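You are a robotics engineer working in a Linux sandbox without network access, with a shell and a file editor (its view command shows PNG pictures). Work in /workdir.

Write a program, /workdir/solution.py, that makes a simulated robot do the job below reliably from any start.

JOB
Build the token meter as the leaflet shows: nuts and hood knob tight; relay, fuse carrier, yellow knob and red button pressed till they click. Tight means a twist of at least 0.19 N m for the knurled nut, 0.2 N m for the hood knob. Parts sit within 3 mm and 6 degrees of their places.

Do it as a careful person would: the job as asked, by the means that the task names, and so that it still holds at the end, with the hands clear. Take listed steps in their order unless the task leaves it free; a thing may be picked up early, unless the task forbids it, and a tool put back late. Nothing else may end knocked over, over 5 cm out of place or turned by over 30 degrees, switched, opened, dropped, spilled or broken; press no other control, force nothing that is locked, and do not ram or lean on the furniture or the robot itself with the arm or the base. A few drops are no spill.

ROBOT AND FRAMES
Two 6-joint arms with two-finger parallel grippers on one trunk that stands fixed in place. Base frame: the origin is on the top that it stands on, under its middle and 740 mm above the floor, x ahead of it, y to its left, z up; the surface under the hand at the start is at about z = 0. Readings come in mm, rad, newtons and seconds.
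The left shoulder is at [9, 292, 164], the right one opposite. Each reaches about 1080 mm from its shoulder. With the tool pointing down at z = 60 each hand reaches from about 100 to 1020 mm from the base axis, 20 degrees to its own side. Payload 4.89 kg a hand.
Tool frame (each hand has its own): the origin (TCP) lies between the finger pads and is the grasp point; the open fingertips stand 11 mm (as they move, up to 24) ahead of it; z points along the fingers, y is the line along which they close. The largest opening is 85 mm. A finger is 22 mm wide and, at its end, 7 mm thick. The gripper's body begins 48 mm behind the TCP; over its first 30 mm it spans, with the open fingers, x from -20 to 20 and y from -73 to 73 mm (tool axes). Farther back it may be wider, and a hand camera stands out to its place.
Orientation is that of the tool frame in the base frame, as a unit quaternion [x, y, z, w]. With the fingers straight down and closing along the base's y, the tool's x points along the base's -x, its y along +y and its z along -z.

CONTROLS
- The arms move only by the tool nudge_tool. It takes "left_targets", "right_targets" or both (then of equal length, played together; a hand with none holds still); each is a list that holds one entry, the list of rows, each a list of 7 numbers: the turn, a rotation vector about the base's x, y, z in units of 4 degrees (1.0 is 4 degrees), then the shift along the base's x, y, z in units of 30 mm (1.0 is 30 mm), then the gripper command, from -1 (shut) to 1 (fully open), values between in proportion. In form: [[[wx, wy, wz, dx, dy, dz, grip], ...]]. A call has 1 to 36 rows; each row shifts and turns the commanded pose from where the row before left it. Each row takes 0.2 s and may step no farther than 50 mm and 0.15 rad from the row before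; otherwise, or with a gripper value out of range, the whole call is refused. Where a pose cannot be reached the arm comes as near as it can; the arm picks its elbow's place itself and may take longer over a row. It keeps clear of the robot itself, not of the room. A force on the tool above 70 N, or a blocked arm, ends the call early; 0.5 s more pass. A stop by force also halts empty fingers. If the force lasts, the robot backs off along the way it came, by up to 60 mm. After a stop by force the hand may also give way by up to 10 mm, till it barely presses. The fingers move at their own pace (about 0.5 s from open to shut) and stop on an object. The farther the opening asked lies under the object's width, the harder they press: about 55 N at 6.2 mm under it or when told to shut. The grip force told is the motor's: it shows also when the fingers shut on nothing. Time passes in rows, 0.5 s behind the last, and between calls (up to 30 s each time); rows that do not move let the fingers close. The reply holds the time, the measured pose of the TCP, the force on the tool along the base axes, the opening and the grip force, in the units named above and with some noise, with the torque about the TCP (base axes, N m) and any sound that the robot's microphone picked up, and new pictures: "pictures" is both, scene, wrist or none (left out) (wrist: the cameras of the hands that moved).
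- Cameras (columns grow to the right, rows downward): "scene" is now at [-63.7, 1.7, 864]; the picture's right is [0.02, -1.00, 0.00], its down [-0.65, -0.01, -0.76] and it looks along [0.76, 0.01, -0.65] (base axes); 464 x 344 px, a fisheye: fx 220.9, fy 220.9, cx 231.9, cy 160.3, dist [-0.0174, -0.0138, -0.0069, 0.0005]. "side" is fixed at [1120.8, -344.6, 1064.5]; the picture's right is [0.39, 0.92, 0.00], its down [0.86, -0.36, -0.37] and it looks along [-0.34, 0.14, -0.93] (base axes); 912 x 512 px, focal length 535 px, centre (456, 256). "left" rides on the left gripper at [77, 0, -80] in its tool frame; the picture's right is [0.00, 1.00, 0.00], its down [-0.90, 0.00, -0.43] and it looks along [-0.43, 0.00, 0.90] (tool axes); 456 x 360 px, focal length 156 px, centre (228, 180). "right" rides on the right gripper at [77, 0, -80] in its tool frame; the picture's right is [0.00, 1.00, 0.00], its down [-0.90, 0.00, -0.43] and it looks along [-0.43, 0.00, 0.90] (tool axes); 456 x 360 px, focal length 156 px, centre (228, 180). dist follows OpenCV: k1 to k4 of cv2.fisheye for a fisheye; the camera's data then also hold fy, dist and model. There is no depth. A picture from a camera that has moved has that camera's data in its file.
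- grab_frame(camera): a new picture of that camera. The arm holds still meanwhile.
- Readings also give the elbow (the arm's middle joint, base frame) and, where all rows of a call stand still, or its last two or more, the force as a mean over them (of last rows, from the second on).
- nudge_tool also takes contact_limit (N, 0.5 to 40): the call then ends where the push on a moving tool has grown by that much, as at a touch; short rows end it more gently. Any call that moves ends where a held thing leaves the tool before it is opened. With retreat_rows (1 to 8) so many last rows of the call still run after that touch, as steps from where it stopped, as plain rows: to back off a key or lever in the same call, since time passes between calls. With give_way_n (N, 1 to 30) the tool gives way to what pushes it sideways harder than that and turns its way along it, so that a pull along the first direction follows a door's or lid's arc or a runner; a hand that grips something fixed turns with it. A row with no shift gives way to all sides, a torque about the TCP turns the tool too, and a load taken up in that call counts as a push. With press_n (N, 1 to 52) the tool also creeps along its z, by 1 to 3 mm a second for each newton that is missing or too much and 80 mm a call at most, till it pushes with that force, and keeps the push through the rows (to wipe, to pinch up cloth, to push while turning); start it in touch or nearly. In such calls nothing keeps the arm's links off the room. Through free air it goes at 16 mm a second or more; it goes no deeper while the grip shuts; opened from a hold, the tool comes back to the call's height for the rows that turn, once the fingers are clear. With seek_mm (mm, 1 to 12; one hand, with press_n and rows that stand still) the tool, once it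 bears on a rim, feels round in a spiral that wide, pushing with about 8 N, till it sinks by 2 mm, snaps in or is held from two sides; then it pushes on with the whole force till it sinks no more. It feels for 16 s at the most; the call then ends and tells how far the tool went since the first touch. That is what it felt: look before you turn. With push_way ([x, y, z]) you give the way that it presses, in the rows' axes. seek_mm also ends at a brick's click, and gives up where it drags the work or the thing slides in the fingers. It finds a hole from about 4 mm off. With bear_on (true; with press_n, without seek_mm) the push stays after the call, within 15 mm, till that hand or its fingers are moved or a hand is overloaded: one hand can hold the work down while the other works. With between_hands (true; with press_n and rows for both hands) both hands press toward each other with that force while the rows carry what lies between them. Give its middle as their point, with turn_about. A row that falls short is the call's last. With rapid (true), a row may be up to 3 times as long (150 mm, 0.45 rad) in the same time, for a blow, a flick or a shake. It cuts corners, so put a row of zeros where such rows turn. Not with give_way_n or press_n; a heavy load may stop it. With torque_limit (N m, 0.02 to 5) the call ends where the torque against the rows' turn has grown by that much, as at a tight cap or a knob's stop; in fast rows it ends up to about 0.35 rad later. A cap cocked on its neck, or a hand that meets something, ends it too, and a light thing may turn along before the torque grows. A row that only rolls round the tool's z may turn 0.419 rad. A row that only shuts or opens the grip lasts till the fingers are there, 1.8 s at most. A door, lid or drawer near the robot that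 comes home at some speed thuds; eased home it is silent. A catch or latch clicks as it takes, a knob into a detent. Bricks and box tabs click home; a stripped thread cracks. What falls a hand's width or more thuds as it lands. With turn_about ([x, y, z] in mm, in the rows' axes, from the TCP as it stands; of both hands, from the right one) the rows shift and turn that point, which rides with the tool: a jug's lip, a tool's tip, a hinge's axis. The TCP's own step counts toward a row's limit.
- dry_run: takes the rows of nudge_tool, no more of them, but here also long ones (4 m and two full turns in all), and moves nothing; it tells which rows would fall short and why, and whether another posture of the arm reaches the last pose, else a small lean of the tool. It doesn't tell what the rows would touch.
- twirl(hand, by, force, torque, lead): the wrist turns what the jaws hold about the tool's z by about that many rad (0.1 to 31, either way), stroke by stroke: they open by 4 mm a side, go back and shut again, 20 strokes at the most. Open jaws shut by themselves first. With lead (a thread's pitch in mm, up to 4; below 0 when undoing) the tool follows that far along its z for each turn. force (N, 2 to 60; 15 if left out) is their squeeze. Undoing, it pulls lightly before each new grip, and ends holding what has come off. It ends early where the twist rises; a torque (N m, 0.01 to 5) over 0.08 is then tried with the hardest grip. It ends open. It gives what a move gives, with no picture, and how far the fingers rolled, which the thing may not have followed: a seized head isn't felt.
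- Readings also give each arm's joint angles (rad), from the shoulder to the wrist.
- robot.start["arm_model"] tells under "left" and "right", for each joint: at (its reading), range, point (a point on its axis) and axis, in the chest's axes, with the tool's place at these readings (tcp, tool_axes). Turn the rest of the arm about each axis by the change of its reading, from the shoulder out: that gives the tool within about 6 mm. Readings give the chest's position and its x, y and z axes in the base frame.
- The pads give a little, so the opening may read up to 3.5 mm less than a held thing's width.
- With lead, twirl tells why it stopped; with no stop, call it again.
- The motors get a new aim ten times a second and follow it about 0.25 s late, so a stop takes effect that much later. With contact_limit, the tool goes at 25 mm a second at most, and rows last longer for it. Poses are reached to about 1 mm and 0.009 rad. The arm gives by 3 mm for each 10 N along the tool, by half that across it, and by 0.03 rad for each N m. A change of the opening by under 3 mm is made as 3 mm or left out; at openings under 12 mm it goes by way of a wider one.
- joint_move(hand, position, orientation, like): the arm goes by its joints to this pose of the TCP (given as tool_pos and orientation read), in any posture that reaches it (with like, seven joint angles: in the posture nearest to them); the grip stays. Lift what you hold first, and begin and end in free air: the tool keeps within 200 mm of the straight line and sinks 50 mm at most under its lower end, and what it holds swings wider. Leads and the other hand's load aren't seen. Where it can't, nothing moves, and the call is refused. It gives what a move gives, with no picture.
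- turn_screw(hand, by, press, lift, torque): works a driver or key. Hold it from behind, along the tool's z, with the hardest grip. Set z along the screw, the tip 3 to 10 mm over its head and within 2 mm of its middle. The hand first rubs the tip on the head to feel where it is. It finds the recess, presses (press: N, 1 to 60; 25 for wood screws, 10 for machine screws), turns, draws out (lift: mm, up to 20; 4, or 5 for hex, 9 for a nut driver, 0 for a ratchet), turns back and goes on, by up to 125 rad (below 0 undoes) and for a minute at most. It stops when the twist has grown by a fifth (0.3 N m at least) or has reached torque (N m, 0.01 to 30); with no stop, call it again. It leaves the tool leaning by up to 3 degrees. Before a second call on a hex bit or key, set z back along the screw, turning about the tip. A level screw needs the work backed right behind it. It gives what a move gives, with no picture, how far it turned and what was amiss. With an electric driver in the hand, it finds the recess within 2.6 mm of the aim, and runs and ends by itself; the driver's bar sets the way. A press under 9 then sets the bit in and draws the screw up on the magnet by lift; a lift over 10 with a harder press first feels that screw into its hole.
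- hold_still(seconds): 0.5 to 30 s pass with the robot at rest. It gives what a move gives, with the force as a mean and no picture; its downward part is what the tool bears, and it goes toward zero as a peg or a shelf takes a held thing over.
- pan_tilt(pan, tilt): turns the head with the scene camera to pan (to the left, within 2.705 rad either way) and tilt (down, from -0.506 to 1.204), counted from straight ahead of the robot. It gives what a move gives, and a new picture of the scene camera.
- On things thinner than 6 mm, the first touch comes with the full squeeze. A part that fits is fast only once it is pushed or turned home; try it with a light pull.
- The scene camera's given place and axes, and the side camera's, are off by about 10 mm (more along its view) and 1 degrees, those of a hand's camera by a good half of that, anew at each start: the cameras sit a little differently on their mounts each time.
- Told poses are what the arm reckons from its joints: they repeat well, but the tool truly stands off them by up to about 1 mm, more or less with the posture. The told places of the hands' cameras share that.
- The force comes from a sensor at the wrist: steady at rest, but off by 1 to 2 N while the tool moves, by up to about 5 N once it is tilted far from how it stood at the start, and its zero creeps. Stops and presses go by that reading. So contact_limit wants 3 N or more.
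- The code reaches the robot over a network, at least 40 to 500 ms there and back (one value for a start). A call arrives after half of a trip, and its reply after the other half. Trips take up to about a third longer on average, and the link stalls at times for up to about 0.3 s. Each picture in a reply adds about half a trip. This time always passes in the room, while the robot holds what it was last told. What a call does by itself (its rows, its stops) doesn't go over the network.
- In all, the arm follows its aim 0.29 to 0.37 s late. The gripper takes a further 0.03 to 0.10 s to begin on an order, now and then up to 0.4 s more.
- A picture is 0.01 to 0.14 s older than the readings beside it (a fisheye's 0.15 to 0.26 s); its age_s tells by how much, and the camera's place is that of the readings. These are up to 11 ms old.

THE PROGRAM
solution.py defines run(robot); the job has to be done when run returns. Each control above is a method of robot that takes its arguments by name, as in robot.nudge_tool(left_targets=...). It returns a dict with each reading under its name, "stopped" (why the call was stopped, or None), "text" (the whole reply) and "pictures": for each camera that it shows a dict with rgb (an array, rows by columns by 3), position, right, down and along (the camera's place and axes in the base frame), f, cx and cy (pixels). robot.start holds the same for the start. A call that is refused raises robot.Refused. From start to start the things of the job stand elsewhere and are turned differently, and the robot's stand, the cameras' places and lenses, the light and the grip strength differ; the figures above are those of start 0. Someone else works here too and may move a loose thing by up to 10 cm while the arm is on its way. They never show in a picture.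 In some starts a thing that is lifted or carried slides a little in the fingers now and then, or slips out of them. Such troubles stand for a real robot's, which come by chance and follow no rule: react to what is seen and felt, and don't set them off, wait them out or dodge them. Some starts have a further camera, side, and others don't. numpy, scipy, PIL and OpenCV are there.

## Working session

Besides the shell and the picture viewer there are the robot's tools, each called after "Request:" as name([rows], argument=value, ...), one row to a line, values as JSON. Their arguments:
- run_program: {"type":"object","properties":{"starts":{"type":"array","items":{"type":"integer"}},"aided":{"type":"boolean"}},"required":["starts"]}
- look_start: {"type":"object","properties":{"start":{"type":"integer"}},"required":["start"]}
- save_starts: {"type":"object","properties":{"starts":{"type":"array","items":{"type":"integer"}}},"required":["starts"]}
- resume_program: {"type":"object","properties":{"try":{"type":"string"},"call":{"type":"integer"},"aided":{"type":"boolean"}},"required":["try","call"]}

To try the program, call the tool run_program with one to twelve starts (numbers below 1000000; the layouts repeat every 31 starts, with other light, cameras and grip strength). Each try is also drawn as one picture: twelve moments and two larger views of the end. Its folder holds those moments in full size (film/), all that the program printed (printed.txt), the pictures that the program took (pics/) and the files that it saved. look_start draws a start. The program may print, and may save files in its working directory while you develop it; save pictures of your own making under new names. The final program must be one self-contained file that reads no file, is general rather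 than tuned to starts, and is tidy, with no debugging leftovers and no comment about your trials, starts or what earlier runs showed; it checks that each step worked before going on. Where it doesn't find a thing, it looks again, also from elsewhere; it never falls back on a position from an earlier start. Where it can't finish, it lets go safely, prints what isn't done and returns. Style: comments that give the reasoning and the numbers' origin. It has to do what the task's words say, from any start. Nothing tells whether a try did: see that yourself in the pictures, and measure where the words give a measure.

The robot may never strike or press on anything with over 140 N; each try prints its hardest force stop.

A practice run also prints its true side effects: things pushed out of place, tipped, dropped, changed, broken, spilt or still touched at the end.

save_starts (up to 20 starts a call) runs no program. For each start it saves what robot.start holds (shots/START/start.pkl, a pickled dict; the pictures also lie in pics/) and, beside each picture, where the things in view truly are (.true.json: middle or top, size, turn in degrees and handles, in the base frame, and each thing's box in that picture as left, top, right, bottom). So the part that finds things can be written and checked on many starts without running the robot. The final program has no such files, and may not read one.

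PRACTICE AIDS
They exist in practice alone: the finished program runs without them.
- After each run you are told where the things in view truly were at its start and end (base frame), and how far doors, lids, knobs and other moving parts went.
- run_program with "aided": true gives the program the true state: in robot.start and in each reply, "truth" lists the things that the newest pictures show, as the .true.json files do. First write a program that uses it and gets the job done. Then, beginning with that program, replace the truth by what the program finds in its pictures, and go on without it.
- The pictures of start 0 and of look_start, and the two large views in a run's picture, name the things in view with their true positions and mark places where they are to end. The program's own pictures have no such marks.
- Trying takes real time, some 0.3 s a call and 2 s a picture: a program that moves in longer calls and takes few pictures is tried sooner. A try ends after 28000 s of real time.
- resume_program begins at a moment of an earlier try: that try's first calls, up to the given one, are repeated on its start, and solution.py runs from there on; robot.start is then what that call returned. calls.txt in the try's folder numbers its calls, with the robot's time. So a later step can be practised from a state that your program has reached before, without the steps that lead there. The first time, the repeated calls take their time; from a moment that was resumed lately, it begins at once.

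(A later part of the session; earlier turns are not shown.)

```bash
cd /workdir && cat src/m6_hand.py
```

```text
# ---------------------------------------------------------------- one hand

class Hand:
    """Moves one arm and keeps its last readings."""

    def __init__(self, robot, side):
        self.robot, self.side = robot, side
        self.opening = 85.0
        self.mount = np.eye(4)   # how the camera truly sits, seen from where it is told to be
        self.load = []           # the pose in the tool frame and the boxes of what it holds
        self.clicked = False
        self.read(robot.start)
        self.aim = self.tool

    def read(self, reply):
        self.reply = reply
        axes = Rotation.from_quat(reply[f'{self.side}_orientation']).as_matrix()
        self.tool = pose(reply[f'{self.side}_tool_pos'], axes)
        self.gap = reply[f'{self.side}_finger_gap']
        self.force = np.array(reply[f'{self.side}_ft_force'])
        self.twist = reply[f'{self.side}_moment'][2]
        # A push fit snaps as it goes home and pops as it comes out again.
        for sound in re.findall(r'\b(snap|pop)\b', reply['text']):
            self.clicked = sound == 'snap'

    def row(self, a, b):
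        spin = Rotation.from_matrix(b[:3, :3] @ a[:3, :3].T).as_rotvec(degrees=True)
        return [*(spin / 4).tolist(), *((b - a)[:3, 3] / 30).tolist(), self.opening / 42.5 - 1]

    def send(self, tools, pictures=None, **limit):
        """Runs through the poses, one row each. Returns whether the limit ended it early."""
        for first in range(0, len(tools), 36):
            batch = tools[first:first + 36]
            options = {f'{self.side}_targets': [list(map(self.row, [self.aim, *batch], batch))]}
            if pictures and first + 36 >= len(tools):
                options['pictures'] = pictures
            self.read(self.robot.nudge_tool(**options, **limit))
            stopped = self.reply['stopped'] or ''
            self.follow(batch[-1], stopped)
            if 'asked' in stopped:
                return True
            if 'left the tool' in stopped:
                raise Slipped(f'the part slipped out of the {self.side} hand')
            if stopped:
                raise Trouble(stopped)
        return False

    def follow(self, goal, stopped):
        """Keeps track of the pose that the motors aim at, since rows count from there."""
        if "row's line" in stopped:
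            a, b, at = (to_chart(self.side, T) for T in (self.aim, goal, self.tool))
            self.aim = from_chart(np.array([a + unit(b - a) * (unit(b - a) @ (at - a))]))[0]
        elif stopped or np.linalg.norm(self.force) < 3 and apart(goal, self.tool)[0] > 8:
            note('resync', apart(goal, self.tool))  #D
            self.aim = self.tool
        else:
            self.aim = goal

    def move(self, goal, stride=20, **options):
        a, b = to_chart(self.side, self.aim), to_chart(self.side, goal)
        return self.send(from_chart(steps_between(a, b, stride, 6)), **options)

    def rise(self, height, stride=10, **options):
        return self.move(shift(z=height) @ self.aim, stride, **options)

    def lower(self, height, limit=5, way=np.array((0, 0, 1))):
        """Goes down along the way till the TCP is at that height. Returns whether it touched."""
        step = way * (height - self.tool[2, 3]) / way[2]
        return self.move(shift(*step) @ self.aim, 2, contact_limit=limit)

    def swing(self, goal, opening, stride, **limit):
        """Sets the fingers, then rolls the wrist to the goal by so many degrees a row."""
        angle, self.opening = change(self.aim, goal)[5], opening
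        angles = np.linspace(-angle, 0, math.ceil(abs(angle) / stride) + 1)
        return self.send([self.aim, *(goal @ turn('z', a) for a in angles)], **limit)

    def grip(self, opening, **options):
        self.opening = min(max(opening, 0.0), 85.0)
        self.send([self.aim] * 2, **options)

    def settle(self, goal, stride=8):
        """Goes to the goal and makes up for the miss. The joints step by about 1 mm at the tool."""
        self.move(goal, stride)
        for _ in range(3):
            if np.hypot(*(goal - self.tool)[:2, 3]) < 0.55 and apart(self.tool, goal)[1] < 0.6:
                break
            self.move(nudged(self.aim, 0.8 * change(self.tool, goal)))

    def press(self, most, deepest):
        """Pushes down till a click, that force or that height of the TCP.

        The arm gives about 1 mm for each 2 N, so a stroke of 3 mm adds 6 N at most. Returns the
        greatest force that was borne before the last stroke.
        """
        borne = 0.0
        for _ in range(20):
            if self.clicked or self.force[2] > most or self.tool[2, 3] < deepest:
                break
            borne = max(borne, self.force[2])
            self.rise(-3, 1)
        return borne

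    def ease_off(self):
        for _ in range(4):
            if self.force[2] > 4:
                self.rise(self.force[2] / 2 - 1, 3)

    def way_to(self, goal, room):
        return route(self.side, self.aim, goal, max(self.gap, self.opening), room, self.load)

    def travel(self, goal, room, **options):
        """Goes to the goal by a way that is clear of the room."""
        corners = self.way_to(goal, room)
        if corners is None:
            raise Trouble(f'the {self.side} hand has no free way to {goal[:3, 3].round()}')
        self.go_along(corners, **options)

    def go_along(self, corners, **options):
        legs = [from_chart(steps_between(a, b, 25 if self.load else 35, 6))
                for a, b in zip(corners, corners[1:])]
        last = legs[-1]
        # Two more rows let the arm catch up before the readings and the picture.
        tools = [*itertools.chain(*legs), last[-1], last[-1]]
        # A thing may have been moved under the goal, so the last of a descent goes by touch.
        low = sum(last[:, 2, 3] - hanging(self.opening, self.load, last) < HOOD.size[2])
        if not low or corners[-1][2] > corners[-2][2]:
            self.send(tools, **options)
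            return
        self.send(tools[:-low - 2])
        if self.send(tools[-low - 2:], contact_limit=15, **options):
            raise Trouble(f'the {self.side} hand met something on its way')

    def look(self, tools, room):
        """Takes a picture from the first of these poses that it can get to."""
        for tool in tools:
            if clearance(self.side, tool, self.opening, room, self.load)[0] > 2 * CLEAR:
                corners = self.way_to(tool, room)
                if corners:
                    self.go_along(corners, pictures='wrist')
                    return View(self)
        raise Trouble(f'the {self.side} hand has no room for a look')

    def back_off(self):
        """Feels its way up. An arm that is nearly stretched draws in, lest its elbow drop."""
        stretched = arm_posture(self.side, self.aim[None])[2][0] < 30
        self.move(shift(-20 * stretched, 0, 50) @ self.aim, 5, contact_limit=15)
```

```bash
cd /workdir && cat src/m2_parts.py
```

```text
# ---------------------------------------------------------------- the parts
# The sizes are the parts' own; their holes, rims and seats are measured in pictures of them.

class Shape:
    """What a camera can see of a thing.

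    boxes and upright rods (x, y, radius, z0, z1) are solids with sharp edges; fill are boxes that
    only hide; lines and level rings (x, y, radius, z) are further edges.
    """

    def __init__(self, boxes=(), rods=(), lines=(), rings=(), fill=()):
        self.boxes = np.array([*boxes, *fill], float).reshape(-1, 6)
        self.rods = np.array(rods, float).reshape(-1, 5)
        self.lines = np.array([*(line for b in boxes for line in box_lines(b)), *lines], float)
        self.rings = [*rings, *((x, y, r, z) for x, y, r, *ends in rods for z in ends)]

    def edges(self, eye, spacing):
        """Points along the edges as seen from eye, and the edges' directions there."""
        lines = list(self.lines)
        for x, y, r, *ends in self.rods:
            d = eye[:2] - (x, y)
            if np.hypot(*d) > 1.2 * r:
                for s in (-1, 1):
                    a = math.atan2(d[1], d[0]) + s * math.acos(r / np.hypot(*d))
                    lines.append(np.array([(x + r * math.cos(a), y + r * math.sin(a), z)
                                           for z in ends]))
        points, tangents = [], []
        for a, b in lines:
            count = round(np.linalg.norm(b - a) / spacing)
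            points.append(np.linspace(a, b, count + 2)[1:-1])
            tangents.append(np.tile(unit(b - a), (count, 1)))
        for x, y, r, z in self.rings:
            a = np.linspace(0, 2 * np.pi, max(8, round(2 * np.pi * r / spacing)), endpoint=False)
            points.append(np.c_[x + r * np.cos(a), y + r * np.sin(a), 0 * a + z])
            tangents.append(np.c_[-np.sin(a), np.cos(a), 0 * a])
        return np.vstack(points), np.vstack(tangents)

    def depths(self, eye, rays, grow=0.0):
        """After how many of its lengths each ray meets each solid, grown by that much."""
        rays = np.where(np.abs(rays) < 1e-9, 1e-9, rays)[:, None]
        a, b = (self.boxes[:, :3] - grow - eye) / rays, (self.boxes[:, 3:] + grow - eye) / rays
        centres = self.rods[:, :2] - eye[:2]
        level = (rays[..., :2] ** 2).sum(-1)
        middle = (rays[..., :2] * centres).sum(-1) / level
        miss = ((centres ** 2).sum(-1) - (self.rods[:, 2] + grow) ** 2) / level
        half = np.sqrt(np.maximum(middle ** 2 - miss, 0))
        c, d = ((self.rods[:, k] + s * grow - eye[2]) / rays[..., 2] for k, s in ((3, -1), (4, 1)))
        enter = np.c_[np.minimum(a, b).max(-1), np.maximum(middle - half, np.minimum(c, d))]
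        leave = np.c_[np.maximum(a, b).min(-1), np.minimum(middle + half, np.maximum(c, d))]
        return np.where(np.maximum(enter, 0) < leave, enter, np.inf)

    def hides(self, eye, points, grow=-0.15):
        """Whether the solids stand between the eye and each point."""
        return (self.depths(eye, points - eye, grow) < 1).any(-1)


@dataclasses.dataclass(frozen=True)
class Grip:
    """Fingers that close along an axis of the part, with their tips so high above its foot."""
    axis: str
    width: float
    tips: float
    x: float = 0.0
    y: float = 0.0
    aside: float = 0.0   # from (x, y) along the faces of the pads


@dataclasses.dataclass(eq=False)
class Kind:
    """A kind of part. Its frame lies in the middle of its foot, as it stands in the meter."""
    name: str
    paints: tuple           # that of the shape's first solid, and that of the others
    size: tuple
    shape: Shape
    grips: tuple = ()       # the first one leaves room for the fingers inside the meter
    turns: tuple = (0, 180)  # yaws at which it is the same
    bulk: list = None       # boxes to keep clear of

    def __post_init__(self):
        self.bulk = self.bulk or [box(0, 0, *self.size[:2], 0, self.size[2])]

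    def coats(self):
        """Each paint with boxes round the solids that wear it."""
        rods = [box(x, y, 2 * r, 2 * r, *ends) for x, y, r, *ends in self.shape.rods]
        solids = [*self.shape.boxes, *rods]
        return zip(self.paints, (solids[:1], solids[1:]))


def block(name, paint, size, tips):
    """A plug-in block with a lead-in bevel round its foot."""
    x, y, z = size
    lines = loop(0, 0, x - 2.4, y - 2.4, 0)
    return Kind(name, (paint, paint), size, Shape([box(0, 0, x, y, 1.2, z)], lines=lines),
                (Grip('x', x, tips), Grip('y', y, tips)))


def cylinder(name, paint, width, tips=5):
    """A round part, 18 mm high."""
    return Kind(name, (paint, paint), (width, width, 18), Shape(rods=[(0, 0, width / 2, 0, 18)]),
                (Grip('y', width, tips),), ROUND)


ROUND = tuple(range(0, 360, 15))
STUDS = ((15, 30), (95, 46))
SHAFT, POST, ROD = (-88, 0), (-25, 0), (100, -3)
RIMS = ((-90, -42, 40.4, 34.4), (-45, -42, 24.2, 30.2), (-8, -42, 16.2, 28.2))
STANDOFFS = ((-104, 56), (-36, 56), (-104, 24), (-36, 24))
PEGS = [box(i * 115.3, j * 70.2, 5.6, 5.6, 8, 19.6) for i in (-1, 1) for j in (-1, 1)]

PLATE = Kind('back plate', ('grey', 'grey'), (248, 158, 8), Shape(
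    [box(0, 0, 248, 158, 0, 8), *PEGS],
    [(*at, 4.15, 8, 16) for at in STANDOFFS] + [(*at, 1.8, 16, 22.5) for at in STANDOFFS[:3]]
    + [(*at, 3, 8, 48) for at in STUDS]
    + [(*SHAFT, 6.6, 8, 16), (*SHAFT, 3, 16, 84), (*POST, 3.7, 8, 64), (*POST, 3, 64, 82),
       (*ROD, 6.2, 8, 14), (*ROD, 3, 14, 84)],
    [line for x, y, a, b in RIMS
     for line in box_lines(box(x, y, a, b, 8, 16)) + loop(x, y, a - 3, b - 3, 16)],
    fill=[wall for rim in RIMS for wall in walls(*rim, 1.5, 8, 16)]),
    turns=(0,),
    bulk=[box(0, 0, 248, 158, 0, 8), *PEGS, *(box(*rim, 0, 16) for rim in RIMS),
          *(box(*at, 8, 8, 0, 22) for at in STANDOFFS), *(box(*at, 8, 8, 0, 50) for at in STUDS),
          *(box(*at, 8, 8, 0, 86) for at in (SHAFT, POST, ROD))])

TRANSFORMER = Kind('transformer', ('black', 'yellow'), (36, 30, 32), Shape(
    [box(0, 0, 36, 30, 0, 26)], lines=loop(0, 0, 18, 29.5, 32),
    fill=[box(0, 0, 18, 29.5, 26, 31.5)]), (Grip('x', 36, 11), Grip('y', 30, 14)))
BOARD = Kind('timer board', ('green', 'black'), (80, 44, 26), Shape(
    [box(0, 0, 80, 44, 0, 2), box(0, 0, 41, 21, 2, 26), box(-31.3, 0, 9, 14, 2, 4)],
    [(31, -5, 2.5, 2, 11), (31, -13, 2.5, 2, 11)],
    rings=[(x + 70, y - 40, 2.8, 2) for x, y in STANDOFFS[:3]]),
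    (Grip('x', 42, 13), Grip('y', 21, 10)), (0,),
    [box(0, 0, 80, 44, 0, 3), box(0, 0, 42, 21, 0, 26), box(31, -9, 5, 13, 0, 11)])
RELAY = block('relay', 'blue', (20, 26, 32), 19)
FUSE = block('fuse carrier', 'red', (12, 24, 30), 16)
BLOCKS = (RELAY, FUSE)
TRACK = Kind('token track', ('white', 'white'), (100, 42, 24), Shape(
    [box(0, 0, 60, 42, 0, 12), box(-40, 0, 20, 42, 0, 24), box(40, 0, 20, 42, 0, 24)],
    [(-18, -12, 2, 12, 19), (4, -12, 2, 12, 19)],
    rings=[(-40, -8, 3.5, 24), (40, 8, 3.5, 24), (12, 9, 7.5, 12)]),
    (Grip('y', 42, 2), Grip('x', 20, 14, 40), Grip('x', 20, 14, -40)), (0,),
    [box(0, 0, 100, 42, 0, 12), box(-40, 0, 20, 42, 0, 24), box(40, 0, 20, 42, 0, 24),
     box(-18, -12, 4, 4, 12, 19), box(4, -12, 4, 4, 12, 19)])
MAGNET = cylinder('magnet', 'black', 14, 8.5)
RAIL = Kind('gauge rail', ('brass', 'brass'), (36, 12, 11), Shape(
    [box(0, 0, 36, 12, 0, 11)], rings=[(x, 0, 2.4, z) for x in (-11, 11) for z in (0, 11)]),
    (Grip('y', 12, 2), Grip('x', 36, 2)))
COVER = Kind('track cover', ('orange', 'veiled'), (100, 42, 18), Shape(
    [box(0, 0, 28, 12, 4, 18)], lines=loop(0, 0, 100, 42, 4),
    rings=[(-40, -8, 3.5, 4), (40, 8, 3.5, 4)]),
    (Grip('y', 12, 6), Grip('x', 28, 6)),
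    bulk=[box(0, 0, 100, 42, 0, 4), box(0, 0, 28, 12, 0, 18)])
NUT = Kind('knurled nut', ('black', 'brass'), (24.8, 24.8, 15), Shape(
    rods=[(0, 0, 3.4, -0.1, 15.1), (0, 0, 12.2, 6, 15), (0, 0, 7, 0, 6)]),
    (Grip('y', 24.8, 7),), ROUND, [box(0, 0, 24.8, 24.8, 6, 15), box(0, 0, 14, 14, 0, 6)])
CUP = Kind('cash cup', ('green', 'green'), (80, 44, 40), Shape(
    lines=box_lines(box(0, 0, 80, 44, 0, 40)) + loop(0, 0, 76, 40, 40),
    fill=[box(0, 0, 80, 44, 0, 2), *walls(0, 0, 80, 44, 2, 0, 40)]),
    (Grip('y', 44, 15), Grip('y', 44, 26), Grip('x', 80, 24)))
HOOD = Kind('hood', ('beige', 'grey'), (244, 154, 81), Shape(
    [box(0, 0, 244, 154, 0, 61), box(36, 0, 28, 54, 61, 81)],
    lines=loop(-70, 40, 50, 28, 61) + loop(36, 0, 4.8, 29.5, 81),
    rings=[(*at, 4.5, 61) for at in (SHAFT, POST, ROD)]),
    (Grip('x', 30, 63, 36),), (0,), [box(0, 0, 244, 154, 0, 61), box(36, 0, 30, 56, 0, 81)])
HOOD_KNOB = cylinder('hood knob', 'black', 26.6)
BUTTON = cylinder('red button', 'red', 18)
MINUTES_KNOB = cylinder('yellow knob', 'yellow', 24.4)
KNOBS = (HOOD_KNOB, BUTTON, MINUTES_KNOB)

# The leaflet is an A3 board that leans back by 30 degrees from the front edge of a flat foot.
LEAFLET_BOARD = shift(97, 0, 7) @ turn('y', -30)
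LEAFLET = Kind('leaflet', ('grey', 'grey'), (198, 420, 265), Shape(
    [box(0, 0, 198, 420, 0, 5)],
    lines=[apply(LEAFLET_BOARD @ turn('y', -90), side) for side in loop(148.5, 0, 297, 420, 0)],
    fill=[box(91 - 0.577 * z, 0, 12, 412, z - 16, z) for z in range(18, 265, 20)]),
    turns=(0,), bulk=[box(0, 0, 198, 420, 0, 6), box(-25, 0, 120, 256, 0, 90)])

# A charger with four tall handsets stands before the trunk. The boxes are 100 mm wider than it
# is, since the robot does not always stand at the same place along the table.
FURNITURE = [box(140, -15, 200, 360, 0, 125), box(192, -15, 40, 324, 0, 242),
             box(185, 42, 50, 210, 0, 292)]


@dataclasses.dataclass(eq=False)
class Thing:
    kind: Kind
    pose: np.ndarray
    fitted: bool = False
    lost: bool = False   # it may lie any way up, somewhere near that pose

    def solids(self, spare=0):
        board = [(shift(z=spare) @ self.pose @ LEAFLET_BOARD, [box(-1, 0, 6, 424, 0, 298)])]
        return [(self.pose, self.kind.bulk), *(board if self.kind is LEAFLET else [])]

    def middle(self):
        return apply(self.pose, (0, 0, self.kind.size[2] / 2))


@dataclasses.dataclass
class Step:
    """A part and its place in the frame of its base.

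    The part is clear of its seat when it is entry above that place. Lowered gently, it has found
    the seat if it comes nearer than engaged; on the seat's rim it stops at least 2 mm higher.
    """
    kind: Kind
    place: np.ndarray
    entry: float
    engaged: float = 2.5
    finish: str = 'set'
    base: Kind = PLATE


# The leaflet's order. The magnet goes before the rail, which would leave the fingers no room.
STEPS = [
    Step(TRANSFORMER, shift(-90, -42, 8), 8),
    Step(BOARD, shift(-70, 40, 16), 8),
    Step(RELAY, shift(-45, -42, 8), 9, 10.5, 'click'),
    Step(FUSE, shift(-8, -42, 8), 9, 10.5, 'click'),
    Step(TRACK, shift(55, 38, 8), 41),
    Step(MAGNET, shift(12, 9, 5), 7, base=TRACK),
    Step(RAIL, shift(-7, -12, 12), 8, base=TRACK),
    Step(COVER, shift(55, 38, 32), 17),
    Step(NUT, shift(*STUDS[0], 36), 12, 8, 'screw'),
    Step(NUT, shift(*STUDS[1], 36), 12, 8, 'screw'),
    Step(CUP, shift(62, -42, 8), 5, 2),
    Step(HOOD, shift(0, 0, 8), 20),
    Step(HOOD_KNOB, shift(*POST, 69), 13, 7.6, 'screw'),
    Step(BUTTON, shift(*ROD, 71), 13, 9.5, 'click'),
    Step(MINUTES_KNOB, shift(*SHAFT, 71), 13, 9.5, 'click'),
]
```

```bash
cd /workdir && cat src/m4_planning.py
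```

```text
# ---------------------------------------------------------------- reach and clearance

AREA = ((450, 1030), (-850, 450))   # the mat in x and y, wherever the robot stands along it
DOWN = turn('y', 180)   # fingers straight down, camera on the robot's side
CLEAR = 3.0             # least room between the hand and a thing that it is not to touch


def fingertip(gap):
    """How far the tips stand ahead of the TCP: they swing on links, 11 mm open, 24 mm shut."""
    return math.sqrt(57.5 ** 2 - (gap / 2 - 5.5) ** 2) - 33


def finger_boxes(gap):
    """The pad with its narrower end, its backing and the link behind it, in the tool frame."""
    g, t = gap / 2, fingertip(gap)
    return [b for s in (-1, 1) for b in (box(0, s * (g + 3.5), 22, 7, t - 38, t - 3),
                                         box(0, s * (g + 3.5), 16, 7, t - 3, t),
                                         box(0, s * (g + 10.5), 16, 7, t - 38, t - 7),
                                         box(0, s * (g + 16), 27, 32, t - 58, t - 38))]


# The gripper's body, its neck and the camera, each with some 3 mm to spare.
HAND_BOXES = [box(0, 0, 44, 150, -100, -47), box(0, 0, 120, 90, -160, -77),
              box(70, 0, 66, 48, -121, -79)]


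def arm_posture(side, tools):
    """Solves the arm for a stack of tool poses.

    Returns its links as (start, end, radius), the wrist's roll and the slack to its nearest limit.
    The lengths and side offsets are those of robot.start['arm_model']; the radii take in the
    joints' housings.
    """
    inward = 1.0 if side == 'right' else -1.0
    base = np.array([60.0, -420.0 * inward, 164.0])
    x, z, tcp = tools[:, :3, 0], tools[:, :3, 2], tools[:, :3, 3]
    wrist = tcp - 242 * z
    d = wrist - base
    radius = np.hypot(d[:, 0], d[:, 1])
    swing = np.arctan2(d[:, 1], d[:, 0]) - inward * np.arcsin(134 / np.maximum(radius, 134))
    ahead = np.c_[np.cos(swing), np.sin(swing), 0 * swing]
    across = np.c_[-np.sin(swing), np.cos(swing), 0 * swing]
    axis = unit(np.cross(z, across))
    knuckle = wrist - 100 * axis
    out, up = ((knuckle - base) * ahead).sum(1), knuckle[:, 2] - base[2]
    span = np.hypot(out, up)
    bend = np.arccos(np.clip((span ** 2 + 425 ** 2 - 392 ** 2) / (2 * 425 * span), -1, 1))
    rise = (np.arctan2(up, out) + bend)[:, None]
    elbow = base + 425 * (np.cos(rise) * ahead + np.sin(rise) * (0, 0, 1))
    roll = np.degrees(np.arctan2(-(x * np.cross(z, axis)).sum(1), -(x * axis).sum(1)))
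    # Near full stretch (817) the elbow drops fast, and the wrist rolls 175 degrees at most.
    slack = np.minimum(np.minimum(span - 250, 812 - span), 2 * (172 - np.abs(roll)))
    n = inward * across
    links = [(base + 138 * n, elbow + 138 * n, 56), (elbow + 10 * n, elbow + 150 * n, 76),
             (0.25 * base + 0.75 * elbow + 138 * n, elbow + 138 * n, 78),
             (elbow + 7 * n, knuckle - 127 * n, 54), (knuckle - 150 * n, knuckle, 58),
             (knuckle - 15 * axis, wrist, 50), (wrist - 15 * z, tcp - 140 * z, 48)]
    return links, roll, slack


class Solids:
    """Boxes in any pose, gathered from (pose, boxes) pairs."""

    def __init__(self, groups):
        boxes = [(T, np.array(b, float)) for T, group in groups for b in group]
        self.centres = np.array([apply(T, (b[:3] + b[3:]) / 2) for T, b in boxes])
        self.axes = np.array([T[:3, :3] for T, _ in boxes])
        self.halves = np.array([(b[3:] - b[:3]) / 2 for _, b in boxes])

    def lowest(self, frames):
        """The lowest height of these boxes as they ride on each of the frames."""
        up = frames[:, 2, :3]
        hang = (np.abs(up @ self.axes) * self.halves[:, None]).sum(-1)
        return (self.centres @ up.T - hang).min(0) + frames[:, 2, 3]

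    def distance_to_points(self, points):
        least = np.full(points.size // 3, np.inf)
        for part in np.array_split(np.arange(len(least)), len(least) // 5000 + 1):
            local = (points.reshape(-1, 3)[part] - self.centres[:, None]) @ self.axes
            least[part] = (np.maximum(np.abs(local) - self.halves[:, None], 0) ** 2).sum(-1).min(0)
        return np.sqrt(least).reshape(points.shape[:-1])

    def distance_to_solids(self, others, frames):
        """A lower bound on the distance to the others, as they ride on each of the frames."""
        least = np.full(len(frames), np.inf)
        for centre, axes, half in zip(others.centres, others.axes, others.halves):
            at, axes = frames[:, :3, :3] @ centre + frames[:, :3, 3], frames[:, :3, :3] @ axes
            d = self.centres - at[:, None]
            mixed = np.abs(axes.transpose(0, 2, 1)[:, None] @ self.axes)
            there = np.abs(d @ axes) - half - np.einsum('nbij,bj->nbi', mixed, self.halves)
            here = np.abs(np.einsum('nbi,bij->nbj', d, self.axes)) - self.halves - half @ mixed
            gaps = [(np.maximum(side, 0) ** 2).sum(-1) for side in (there, here)]
            least = np.minimum(least, np.sqrt(np.maximum(*gaps).min(1)))
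        return least


def clearance(side, tools, gap, room, load=(), grasping=False):
    """Room left round the arm, the hand and its load at each tool pose; below 0 out of reach.

    Only for grasping may the fingertips come down to the mat or have something between them.
    """
    tools = np.reshape(tools, (-1, 4, 4))
    links, _, least = arm_posture(side, tools)
    reaches = least > 0
    if reaches.any():
        between = [] if grasping else [box(0, 0, 16, gap, -47, fingertip(gap) - 3)]
        hand = Solids([(np.eye(4), finger_boxes(gap) + between + HAND_BOXES), *load])
        free = np.minimum(room.distance_to_solids(hand, tools[reaches]),
                          hand.lowest(tools[reaches]) + 20 * grasping)
        for start, end, radius in links:
            count = 16 if np.linalg.norm(end[0] - start[0]) > 200 else 4
            points = np.linspace(start[reaches], end[reaches], count)
            distance = np.minimum(room.distance_to_points(points), points[..., 2] + 20)
            free = np.minimum(free, distance.min(0) - radius)
        least[reaches] = np.minimum(least[reaches], free)
    return least


def to_chart(side, tool):
    """A tool pose as position, lean and yaw, with the yaw counted on through the wrist's range.

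    A straight line in these six numbers never winds the wrist past its stop.
    """
    z = tool[:3, 2]
    lean = unit(np.array([z[1], -z[0], 0.0])) * math.acos(np.clip(-z[2], -1, 1))
    yaw = yaw_of(pose(axes=Rotation.from_rotvec(-lean).as_matrix()) @ tool @ DOWN)
    rough = -arm_posture(side, tool[None])[1][0]
    return np.r_[tool[:3, 3], np.degrees(lean[:2]), rough + (yaw - rough + 180) % 360 - 180]


def from_chart(points):
    lean = Rotation.from_rotvec(np.radians(np.c_[points[:, 3:5], np.zeros(len(points))]))
    tools = np.tile(np.eye(4), (len(points), 1, 1))
    tools[:, :3, :3] = (lean * Rotation.from_euler('z', points[:, 5:], degrees=True)).as_matrix()
    tools[:, :3, 3] = points[:, :3]
    return tools @ DOWN


def steps_between(a, b, stride, twist):
    """Even steps from a to b on the chart, without a itself."""
    count = max(np.linalg.norm((b - a)[:3]) / stride, np.linalg.norm((b - a)[3:]) / twist, 1)
    return np.linspace(a, b, math.ceil(count) + 1)[1:]


def hanging(gap, load, tools):
    """How far the fingers or their load hang below the TCP in each of these poses."""
    return tools[:, 2, 3] - Solids([(np.eye(4), finger_boxes(gap)), *load]).lowest(tools)


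def low_way(side, a, b, at_ends, gap, room, load):
    """Corners on the chart of the way on which a load has least far to fall, or None.

    A round part that falls from high up, or on to the meter, may roll off the table. So each point
    of a grid gets the least height that leaves 15 mm of room, and a step costs the more, the higher
    it is and the nearer the table's far edge. The hand turns in step with its progress.
    """
    grid = np.array([a[:2], b[:2], *itertools.product(*(range(*span, 16) for span in AREA))])
    grid = grid[cdist(grid, grid[:2]).sum(1) < math.dist(*grid[:2]) + 300]
    away = cdist(grid, grid[:2])
    points = a + away[:, :1] / away.sum(1, keepdims=True) * (b - a)
    points[:, :2] = grid
    hang = hanging(gap, load, from_chart(points))
    need, free = np.minimum((at_ends + 0.4 * away).min(1), 15), np.arange(len(grid)) < 2
    for height in range(20, 150, 12):
        if not free.all():
            points[~free, 2] = hang[~free] + height
            free[~free] = clearance(side, from_chart(points[~free]), gap, room, load) > need[~free]
    points, hang = points[free], hang[free]
    heights, steps = points[:, 2] - hang, cdist(points[:, :2], points[:, :2])
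    # A step 45 mm up, over the meter, counts as five along the mat.
    risks = np.maximum(heights, heights[:, None]).clip(20) - 14
    costs = ((steps + np.abs(heights - heights[:, None])) * risks
             * (1 + 100 / np.maximum(AREA[0][1] - points[:, 0], 30)))
    onward = dijkstra(costs * (steps < 23), indices=1, return_predecessors=True)[1]
    if onward[0] < 0:
        return None
    way = [0]
    while way[-1] != 1:
        way.append(onward[way[-1]])
    # The hand is up one point before it has to be, and stays up one point longer.
    points[way, 2] = hang[way] + maximum_filter1d(heights[way], 3)
    return [a, *points[[0, *way, 1]], b]


def route(side, start, goal, gap, room, load=()):
    """Corners on the chart of a free way from start to goal, or None.

    The wanted room grows with the distance from either end, so the hand leaves and arrives
    closely. An empty hand travels well above everything. The arm follows 0.3 s late and would cut
    a sharp corner, so such a corner is given twice, for a row's wait.
    """
    a, b = to_chart(side, start), to_chart(side, goal)
    at_ends = np.minimum(clearance(side, [start, goal], gap, room, load) - 1, CLEAR)
    hang, reach = max(hanging(gap, load, np.array([start, goal]))), math.dist(a[:2], b[:2])

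    def is_free(corners, wanted):
        for p, q in zip(corners, corners[1:]):
            points = steps_between(p, q, 12, 4)
            need = np.minimum((at_ends + 0.12 * cdist(points, [a, b])).min(1), wanted)
            if (clearance(side, from_chart(points), gap, room, load) < need).any():
                return False
        return True

    def raised(p, z):
        return np.r_[p[:2], max(p[2], z), p[3:]]

    def drawn_in(p, z):
        return raised(p, z) - (0.4 * max(z - p[2], 0), 0, 0, 0, 0, 0)

    def candidates():
        if reach < 60 or min(a[2], b[2]) > hang + 110:
            yield []
        for z in hang + np.array((30, 50, 80, 110, 150, 200, 270)[0 if load else 3:]):
            yield [raised(a, z), raised(b, z)]
            yield [drawn_in(a, z), drawn_in(b, z)]
        random = np.random.default_rng(0)
        for _ in range(150):
            p, q = (end + random.normal((0, 0, 50, 0, 0, 0), (25, 25, 30, 6, 6, 10))
                    for end in (a, b))
            yield [p, random.normal(raised((a + b) / 2, 220), (60, 60, 50, 10, 10, 25)), q]

    corners = low_way(side, a, b, at_ends, gap, room, load) if load and reach > 30 else None
    if corners and is_free(corners, 2 * CLEAR):
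        return corners
    if load: note('NO LOW WAY', corners is not None, reach)  #D
    for wanted in (20, 2 * CLEAR, 0.2):
        for between in candidates():
            if is_free([a, *between, b], wanted):
                return [a, *(corner for corner in between for _ in range(2)), b]
    return None
```

```bash
cd /workdir && ls; ls dev; cat build.py; ls runs | awk -F_ '{print $1}' | uniq -c | tail -14; ls runs/031_start152 | head -20; ls runs/031_start152/pics | wc -l; sed -n 1,5p runs/031_start152/calls.txt; cat runs/031_start152/printed.txt | head -30
```

```text
__pycache__
build.py
dev
final_A.py
final_B.py
pics
runs
shots
solution.py
src
src_ctx10
src_ctx11
src_ctx12
src_ctx12b
src_ctx3
src_ctx4
src_ctx5
src_ctx6
src_ctx8
src_ctx9
start0
summ.py
aided.py
ba.py
base.py
bv.py
bv2.py
c1.py
c2.py
cache_0.pkl
cache_1.pkl
cache_10.pkl
cache_11.pkl
cache_2.pkl
cache_3.pkl
cache_4.pkl
cache_5.pkl
cache_6.pkl
cache_7.pkl
cache_8.pkl
cache_9.pkl
cam.py
cases.py
col.py
col2.py
colours.pkl
crop.py
crops.py
cv.py
cw.py
d1.py
d2.py
d3.py
d4.py
d5.py
d5.sh
dimfit.py
dr.py
dr2.py
dr3.py
dr4.py
drop.py
e1.py
e2.py
e3.py
e4.py
e5.py
e6.py
e7.py
e8.py
ed.py
ex.py
f_fing.py
f_parts.py
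f_plate.py
f_plate2.py
flip.py
hooks.py
hooks2.py
id1.py
id2.py
k1.py
k2.py
kin.py
l1.py
l2.py
ld.py
leaf.py
lf.py
lf2.py
lf3.py
lf4.py
lf5.py
lg.sh
lib.py
lw.py
lw2.py
lw3.py
mkstate.py
mkstate2.py
mkworld.py
mont.py
mv.py
mv2.py
nb.py
opt.py
pa.py
plate_d.pkl
plate_d2.pkl
plates.pkl
plates.py
r1.py
reach.py
rp.py
rp2.py
rp3.py
rp4.py
rp5.py
rp6.py
s16.py
sl2.py
slips.py
st.py
state.py
surv.py
sv.py
t1.py
t2.py
t3.py
t4.py
tch.py
truth.py
v1.py
v2.py
vis0.py
vw.py
world.txt
x1.py
x2.py
x3.py
x4.py
x5.py
x6.py
x7.py
x_drag.py
x_noop.py
x_press.py
import glob,sys,re
mode=sys.argv[1]
src=''.join(open(f).read() for f in sorted(glob.glob('/workdir/src/m*.py')))
if mode=='final':
    src=''.join(l for l in src.splitlines(True) if not l.rstrip().endswith('#D'))
else:
    src+=open('/workdir/dev/hooks.py').read()
    for f in sys.argv[2:]: src+='\n'+open('/workdir/dev/'+f).read()
compile(src,'solution.py','exec')
open('/workdir/solution.py','w').write(src)
print(len(src.splitlines()),'lines')
      1 024
      2 025
     12 026
     12 027
      1 028
      1 029
      1 030
     12 031
      1 032
      1 033
      1 034
      1 035
      1 036
      1 037
calls.txt
film
film.png
pics
printed.txt
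solution.py
530
1 2.0 s nudge_tool
2 5.9 s nudge_tool
3 12.0 s nudge_tool
4 14.8 s nudge_tool
5 17.6 s nudge_tool
transformer: the part slipped out of the right hand
fuse carrier: the fuse carrier does not click
cash cup: the cash cup has slid in the fingers
hood knob: the part slipped out of the right hand
The token meter is built.
```

```bash
cd /workdir && cat src/m1_geometry.py src/m3_edges.py
```

```text
"""Builds the token meter in the leaflet's order, guided by the hand cameras and the wrist forces.

Lengths are in mm, angles in degrees, forces in N. A pose is a 4 x 4 matrix.
"""
import contextlib
import dataclasses
import functools
import itertools
import math
import re

import cv2
import numpy as np
from scipy.ndimage import maximum_filter1d
from scipy.sparse.csgraph import dijkstra
from scipy.spatial.distance import cdist
from scipy.spatial.transform import Rotation


class Trouble(Exception):
    """A step did not work out. The message says what was seen or felt."""


class Slipped(Trouble):
    """The part fell out of the fingers."""


# ---------------------------------------------------------------- geometry

def pose(position=(0, 0, 0), axes=np.eye(3)):
    T = np.eye(4)
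    T[:3, :3], T[:3, 3] = axes, position
    return T


def turn(axis, angle):
    return pose(axes=Rotation.from_euler(axis, angle, degrees=True).as_matrix())


def shift(x=0.0, y=0.0, z=0.0):
    return pose((x, y, z))


def flat(x, y, yaw=0.0, z=0.0):
    return shift(x, y, z) @ turn('z', yaw)


def nudged(T, step):
    """T shifted along its own axes by step[:3] and turned about them by step[3:]."""
    return T @ pose(step[:3], Rotation.from_rotvec(np.radians(step[3:])).as_matrix())


def change(A, B):
    """The step by which A is nudged to B."""
    T = inv(A) @ B
    return np.r_[T[:3, 3], Rotation.from_matrix(T[:3, :3]).as_rotvec(degrees=True)]


def inv(T):
    return np.linalg.inv(T)


def apply(T, points):
    return np.asarray(points, float) @ T[:3, :3].T + T[:3, 3]


def unit(v):
    return v / np.maximum(np.linalg.norm(v, axis=-1, keepdims=True), 1e-9)


def yaw_of(T):
    return math.degrees(math.atan2(T[1, 0], T[0, 0]))


def apart(A, B):
    """Distance and angle between two poses."""
    return (np.linalg.norm(A[:3, 3] - B[:3, 3]),
            math.degrees(Rotation.from_matrix(A[:3, :3].T @ B[:3, :3]).magnitude()))


def box(x, y, size_x, size_y, z0, z1):
    """An upright box, as its lowest and its highest corner."""
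    return (x - size_x / 2, y - size_y / 2, z0, x + size_x / 2, y + size_y / 2, z1)


def loop(x, y, size_x, size_y, z):
    """The four sides of a level rectangle."""
    corners = [(x + i * size_x / 2, y + j * size_y / 2, z)
               for i, j in ((-1, -1), (1, -1), (1, 1), (-1, 1))]
    return [(corners[k - 1], corners[k]) for k in range(4)]


def box_lines(b):
    outline = ((b[0] + b[3]) / 2, (b[1] + b[4]) / 2, b[3] - b[0], b[4] - b[1])
    low, high = loop(*outline, b[2]), loop(*outline, b[5])
    return low + high + [(a[0], c[0]) for a, c in zip(low, high)]


def walls(x, y, size_x, size_y, thick, z0, z1):
    """The four boxes that make an open frame."""
    dx, dy = (size_x - thick) / 2, (size_y - thick) / 2
    return ([box(x + s * dx, y, thick, size_y, z0, z1) for s in (-1, 1)]
            + [box(x, y + s * dy, size_x, thick, z0, z1) for s in (-1, 1)])


# ---------------------------------------------------------------- fitting edges in pictures

def sample(image, pixels):
    """The colours at any array of picture positions, interpolated."""
    count = pixels.size // 2
    grid = np.resize((pixels - 0.5).astype(np.float32), (count // 1024 + 1, 1024, 2))
    found = cv2.remap(image, grid, None, cv2.INTER_LINEAR, borderMode=cv2.BORDER_REPLICATE)
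    return found.reshape(-1, 3)[:count].reshape(*pixels.shape[:-1], 3)


def trust_in(slopes):
    """From 0 to 1, how surely these are edges. The grain gives about 5 grey levels a pixel."""
    return np.clip((slopes - 5) / 20, 0, 1)


def edge_offsets(image, pixels, normals, reach):
    """How far along each normal the best edge lies, and how much it is to be trusted."""
    steps = np.arange(-reach - 1.0, reach + 1.01, 0.5)
    line = pixels[:, None] + steps[:, None] * normals[:, None]
    along = (normals[:, ::-1] * (1, -1))[:, None]
    profile = sum(sample(image, line + k * along) for k in (-1, 0, 1)) / 3
    slope = np.linalg.norm(profile[:, 2:] - profile[:, :-2], axis=-1)
    low, middle, high = slope[:, :-2], slope[:, 1:-1], slope[:, 2:]
    at = steps[2:-2]
    peaks = np.where((middle >= low) & (middle > high), middle, 0)
    best = np.arange(len(pixels)), (peaks * np.exp(-(at / reach) ** 2)).argmax(1)
    low, middle, high = low[best], middle[best], high[best]
    vertex = np.clip(0.25 * (high - low) / np.maximum(2 * middle - low - high, 1e-3), -0.5, 0.5)
    return at[best[1]] + vertex, trust_in(peaks[best])


def hand_shape(gap):
    """The fingers, their slanting links and the palm, as they stand in the camera's way."""
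    g, t = gap / 2, fingertip(gap)
    links = [box(0, s * y, 39, 17, z - 8, z + 8)
             for s in (-1, 1) for y, z in np.linspace((13, -78), (g + 8, t - 45), 5)]
    outer = [box(0, s * (g + 36), 27, 44, -100, t - 52) for s in (-1, 1)]
    return Shape(fill=finger_boxes(gap) + links + outer + [box(0, 0, 60, 76, -90, -66)])


def pad_edges(gap):
    """The sharp edges of the two pads that face the camera."""
    g, t = gap / 2 + 0.13, fingertip(gap) + 0.65
    return Shape(lines=[line for s in (-1, 1) for a, b in [(s * g, s * (g + 6.7))] for line in (
        ((11, a, t - 37.5), (11, a, t - 3)), ((11, b, t - 37.5), (11, b, t - 3)),
        ((11, a, t - 37.5), (11, b, t - 37.5)), ((11, a, t - 3), (11, b, t - 3)),
        ((-11, a, t - 37.5), (-11, a, t - 3)), ((-8, a, t), (8, a, t)))])


class View:
    """The newest picture of a hand's camera."""

    def __init__(self, hand):
        picture = hand.reply['pictures'][hand.side]
        self.rgb = picture['rgb'].astype(np.float32)
        self.focal, self.centre = picture['f'], np.array([picture['cx'], picture['cy']])
        axes = np.array([picture[name] for name in ('right', 'down', 'along')]).T
        self.told = pose(picture['position'], Rotation.from_matrix(axes).as_matrix())
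        self.hand, self.tool, self.gap = hand, hand.tool, hand.gap
        self.fingers = hand_shape(self.gap)

    def colours(self):
        eye, rays = self.camera[:3, 3], self.rays
        ground = eye[:2] - eye[2] * rays[..., :2] / np.minimum(rays[..., 2:], -1e-3)
        return Colours(self.rgb, silhouette(self, self.tool, self.fingers.boxes), ground)

    def rays(self):
        """The direction in which each pixel looks."""
        rows, columns = np.indices(self.rgb.shape[:2]) + 0.5
        local = (np.dstack([columns, rows]) - self.centre) / self.focal
        return np.dstack([local, np.ones_like(rows)]) @ self.camera[:3, :3].T

    def sharpness(self):
        slopes = np.dstack([cv2.Sobel(self.rgb, -1, *way) / 8 for way in ((1, 0), (0, 1))])
        return trust_in(np.linalg.norm(slopes, axis=-1))

    @property
    def camera(self):
        return self.told @ self.hand.mount

    def project(self, points):
        camera = self.camera
        local = (points - camera[:3, 3]) @ camera[:3, :3]
        return self.focal * local[..., :2] / np.maximum(local[..., 2:], 1) + self.centre

    def shows(self, points, screens):
        """Whether each point lies in the picture and behind none of the (pose, shape) screens."""
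        shown = (np.abs(self.project(points) - self.centre) < self.centre - 4).all(-1)
        for T, shape in screens:
            back = inv(T)
            shown[shown] = ~shape.hides(apply(back, self.camera[:3, 3]),
                                        apply(back, points[shown]), 0.8)
        return shown

    def edge_points(self, shape, T, screens):
        """The visible edge points of a shape in the pose T, their pixels and their normals."""
        eye = apply(inv(T), self.camera[:3, 3])
        points, tangents = shape.edges(eye, 2 * np.linalg.norm(eye) / self.focal)
        shown = ~shape.hides(eye, points) & self.shows(apply(T, points), screens)
        points, tangents = points[shown], tangents[shown]
        pixels = self.project(apply(T, points))
        along = unit(self.project(apply(T, points + 0.1 * tangents)) - pixels)
        return points, pixels, along[:, ::-1] * (1, -1)

    def stray_edges(self, shape, T, screens):
        """The length of the edges that cross the shape's plain faces, and that of its own."""
        own = self.edge_points(shape, T, ())[1].astype(int)
        if len(own) < 3:
            return np.zeros(2)
        plain = np.ones(self.rgb.shape[:2], np.uint8)
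        plain[own[:, 1], own[:, 0]] = 0
        plain = (cv2.distanceTransform(plain, cv2.DIST_L2, 3) > 2.5) & covered(own, plain.shape)
        eye, rays = self.camera[:3, 3], self.rays[plain]
        depths = shape.depths(apply(inv(T), eye), rays @ T[:3, :3]).min(1, keepdims=True)
        hit = np.isfinite(depths[:, 0])
        shown = self.shows(eye + rays[hit] * depths[hit], screens)
        # An edge is some 3 pixels wide, and the shape's own points lie 2 pixels apart.
        return np.array([self.sharpness[plain][hit][shown].sum() / 3, 2 * len(own)])


def align(sights, spread, reaches):
    """Finds the numbers with which the edges of shapes fall on the edges in pictures.

    sights(numbers) lists (view, shape, pose, screens). The numbers start at 0 and are expected
    within spread. Each round looks for edges within its reach, in pixels. Returns the numbers
    and the share of the visible edges that was found.
    """
    numbers, prior = np.zeros(len(spread)), 0.25 / np.square(spread)
    for reach in reaches:
        varied = [sights(numbers + step) for step in 0.01 * np.eye(len(numbers))]
        slopes, found = [], []
        for k, (view, shape, T, screens) in enumerate(sights(numbers)):
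            points, pixels, normals = view.edge_points(shape, T, screens)
            if len(points):
                moved = np.array([view.project(apply(other[k][2], points)) for other in varied])
                slopes.append(((moved - pixels) * normals).sum(-1).T / 0.01)
                found.append(edge_offsets(view.rgb, pixels, normals, reach))
        if not slopes:
            return numbers, 0.0
        slopes, (offsets, trust), step = np.vstack(slopes), np.hstack(found), 0 * numbers
        for _ in range(6):
            weights = trust / (1 + ((offsets - slopes @ step) / (0.25 * reach)) ** 2)
            step = np.linalg.solve(slopes.T @ (slopes * weights[:, None]) + np.diag(prior),
                                   slopes.T @ (weights * offsets) - prior * numbers)
        numbers = numbers + step
    # A handful of points proves little, so ten are counted as missed.
    return numbers, np.sum(trust * (np.abs(offsets - slopes @ step) < 0.7)) / (len(trust) + 10)


def has_slid(before, after, shape, held):
    """Whether a part has moved in the fingers between two pictures of that hand's camera.

    The pads let it move only in their own plane, which shifts it up or down the picture.
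    """
    fingers = [(before.tool, before.fingers)]
    _, pixels, normals = before.edge_points(shape, before.tool @ held, fingers)
    if not len(pixels):
        return False
    offsets, trust = edge_offsets(before.rgb, pixels, normals, 3)
    pixels, weights = pixels + offsets[:, None] * normals, trust * normals[:, 1] ** 2
    shifts, matches = np.arange(-12, 13), []
    for rows in shifts:
        offsets, trust = edge_offsets(after.rgb, pixels + (0, rows), normals, 1.5)
        matches.append(np.sum(weights * trust * (np.abs(offsets) < 0.7)))
    still = np.abs(shifts) < 2
    note('slide', weights.sum(), np.array(matches).round().astype(int))  #D
    # Other light and another background alone leave half of the edges or more where they were.
    stayed = np.array(matches)[still].max()
    return stayed < 0.4 * weights.sum() or max(matches) > 1.3 * stayed + 2
```

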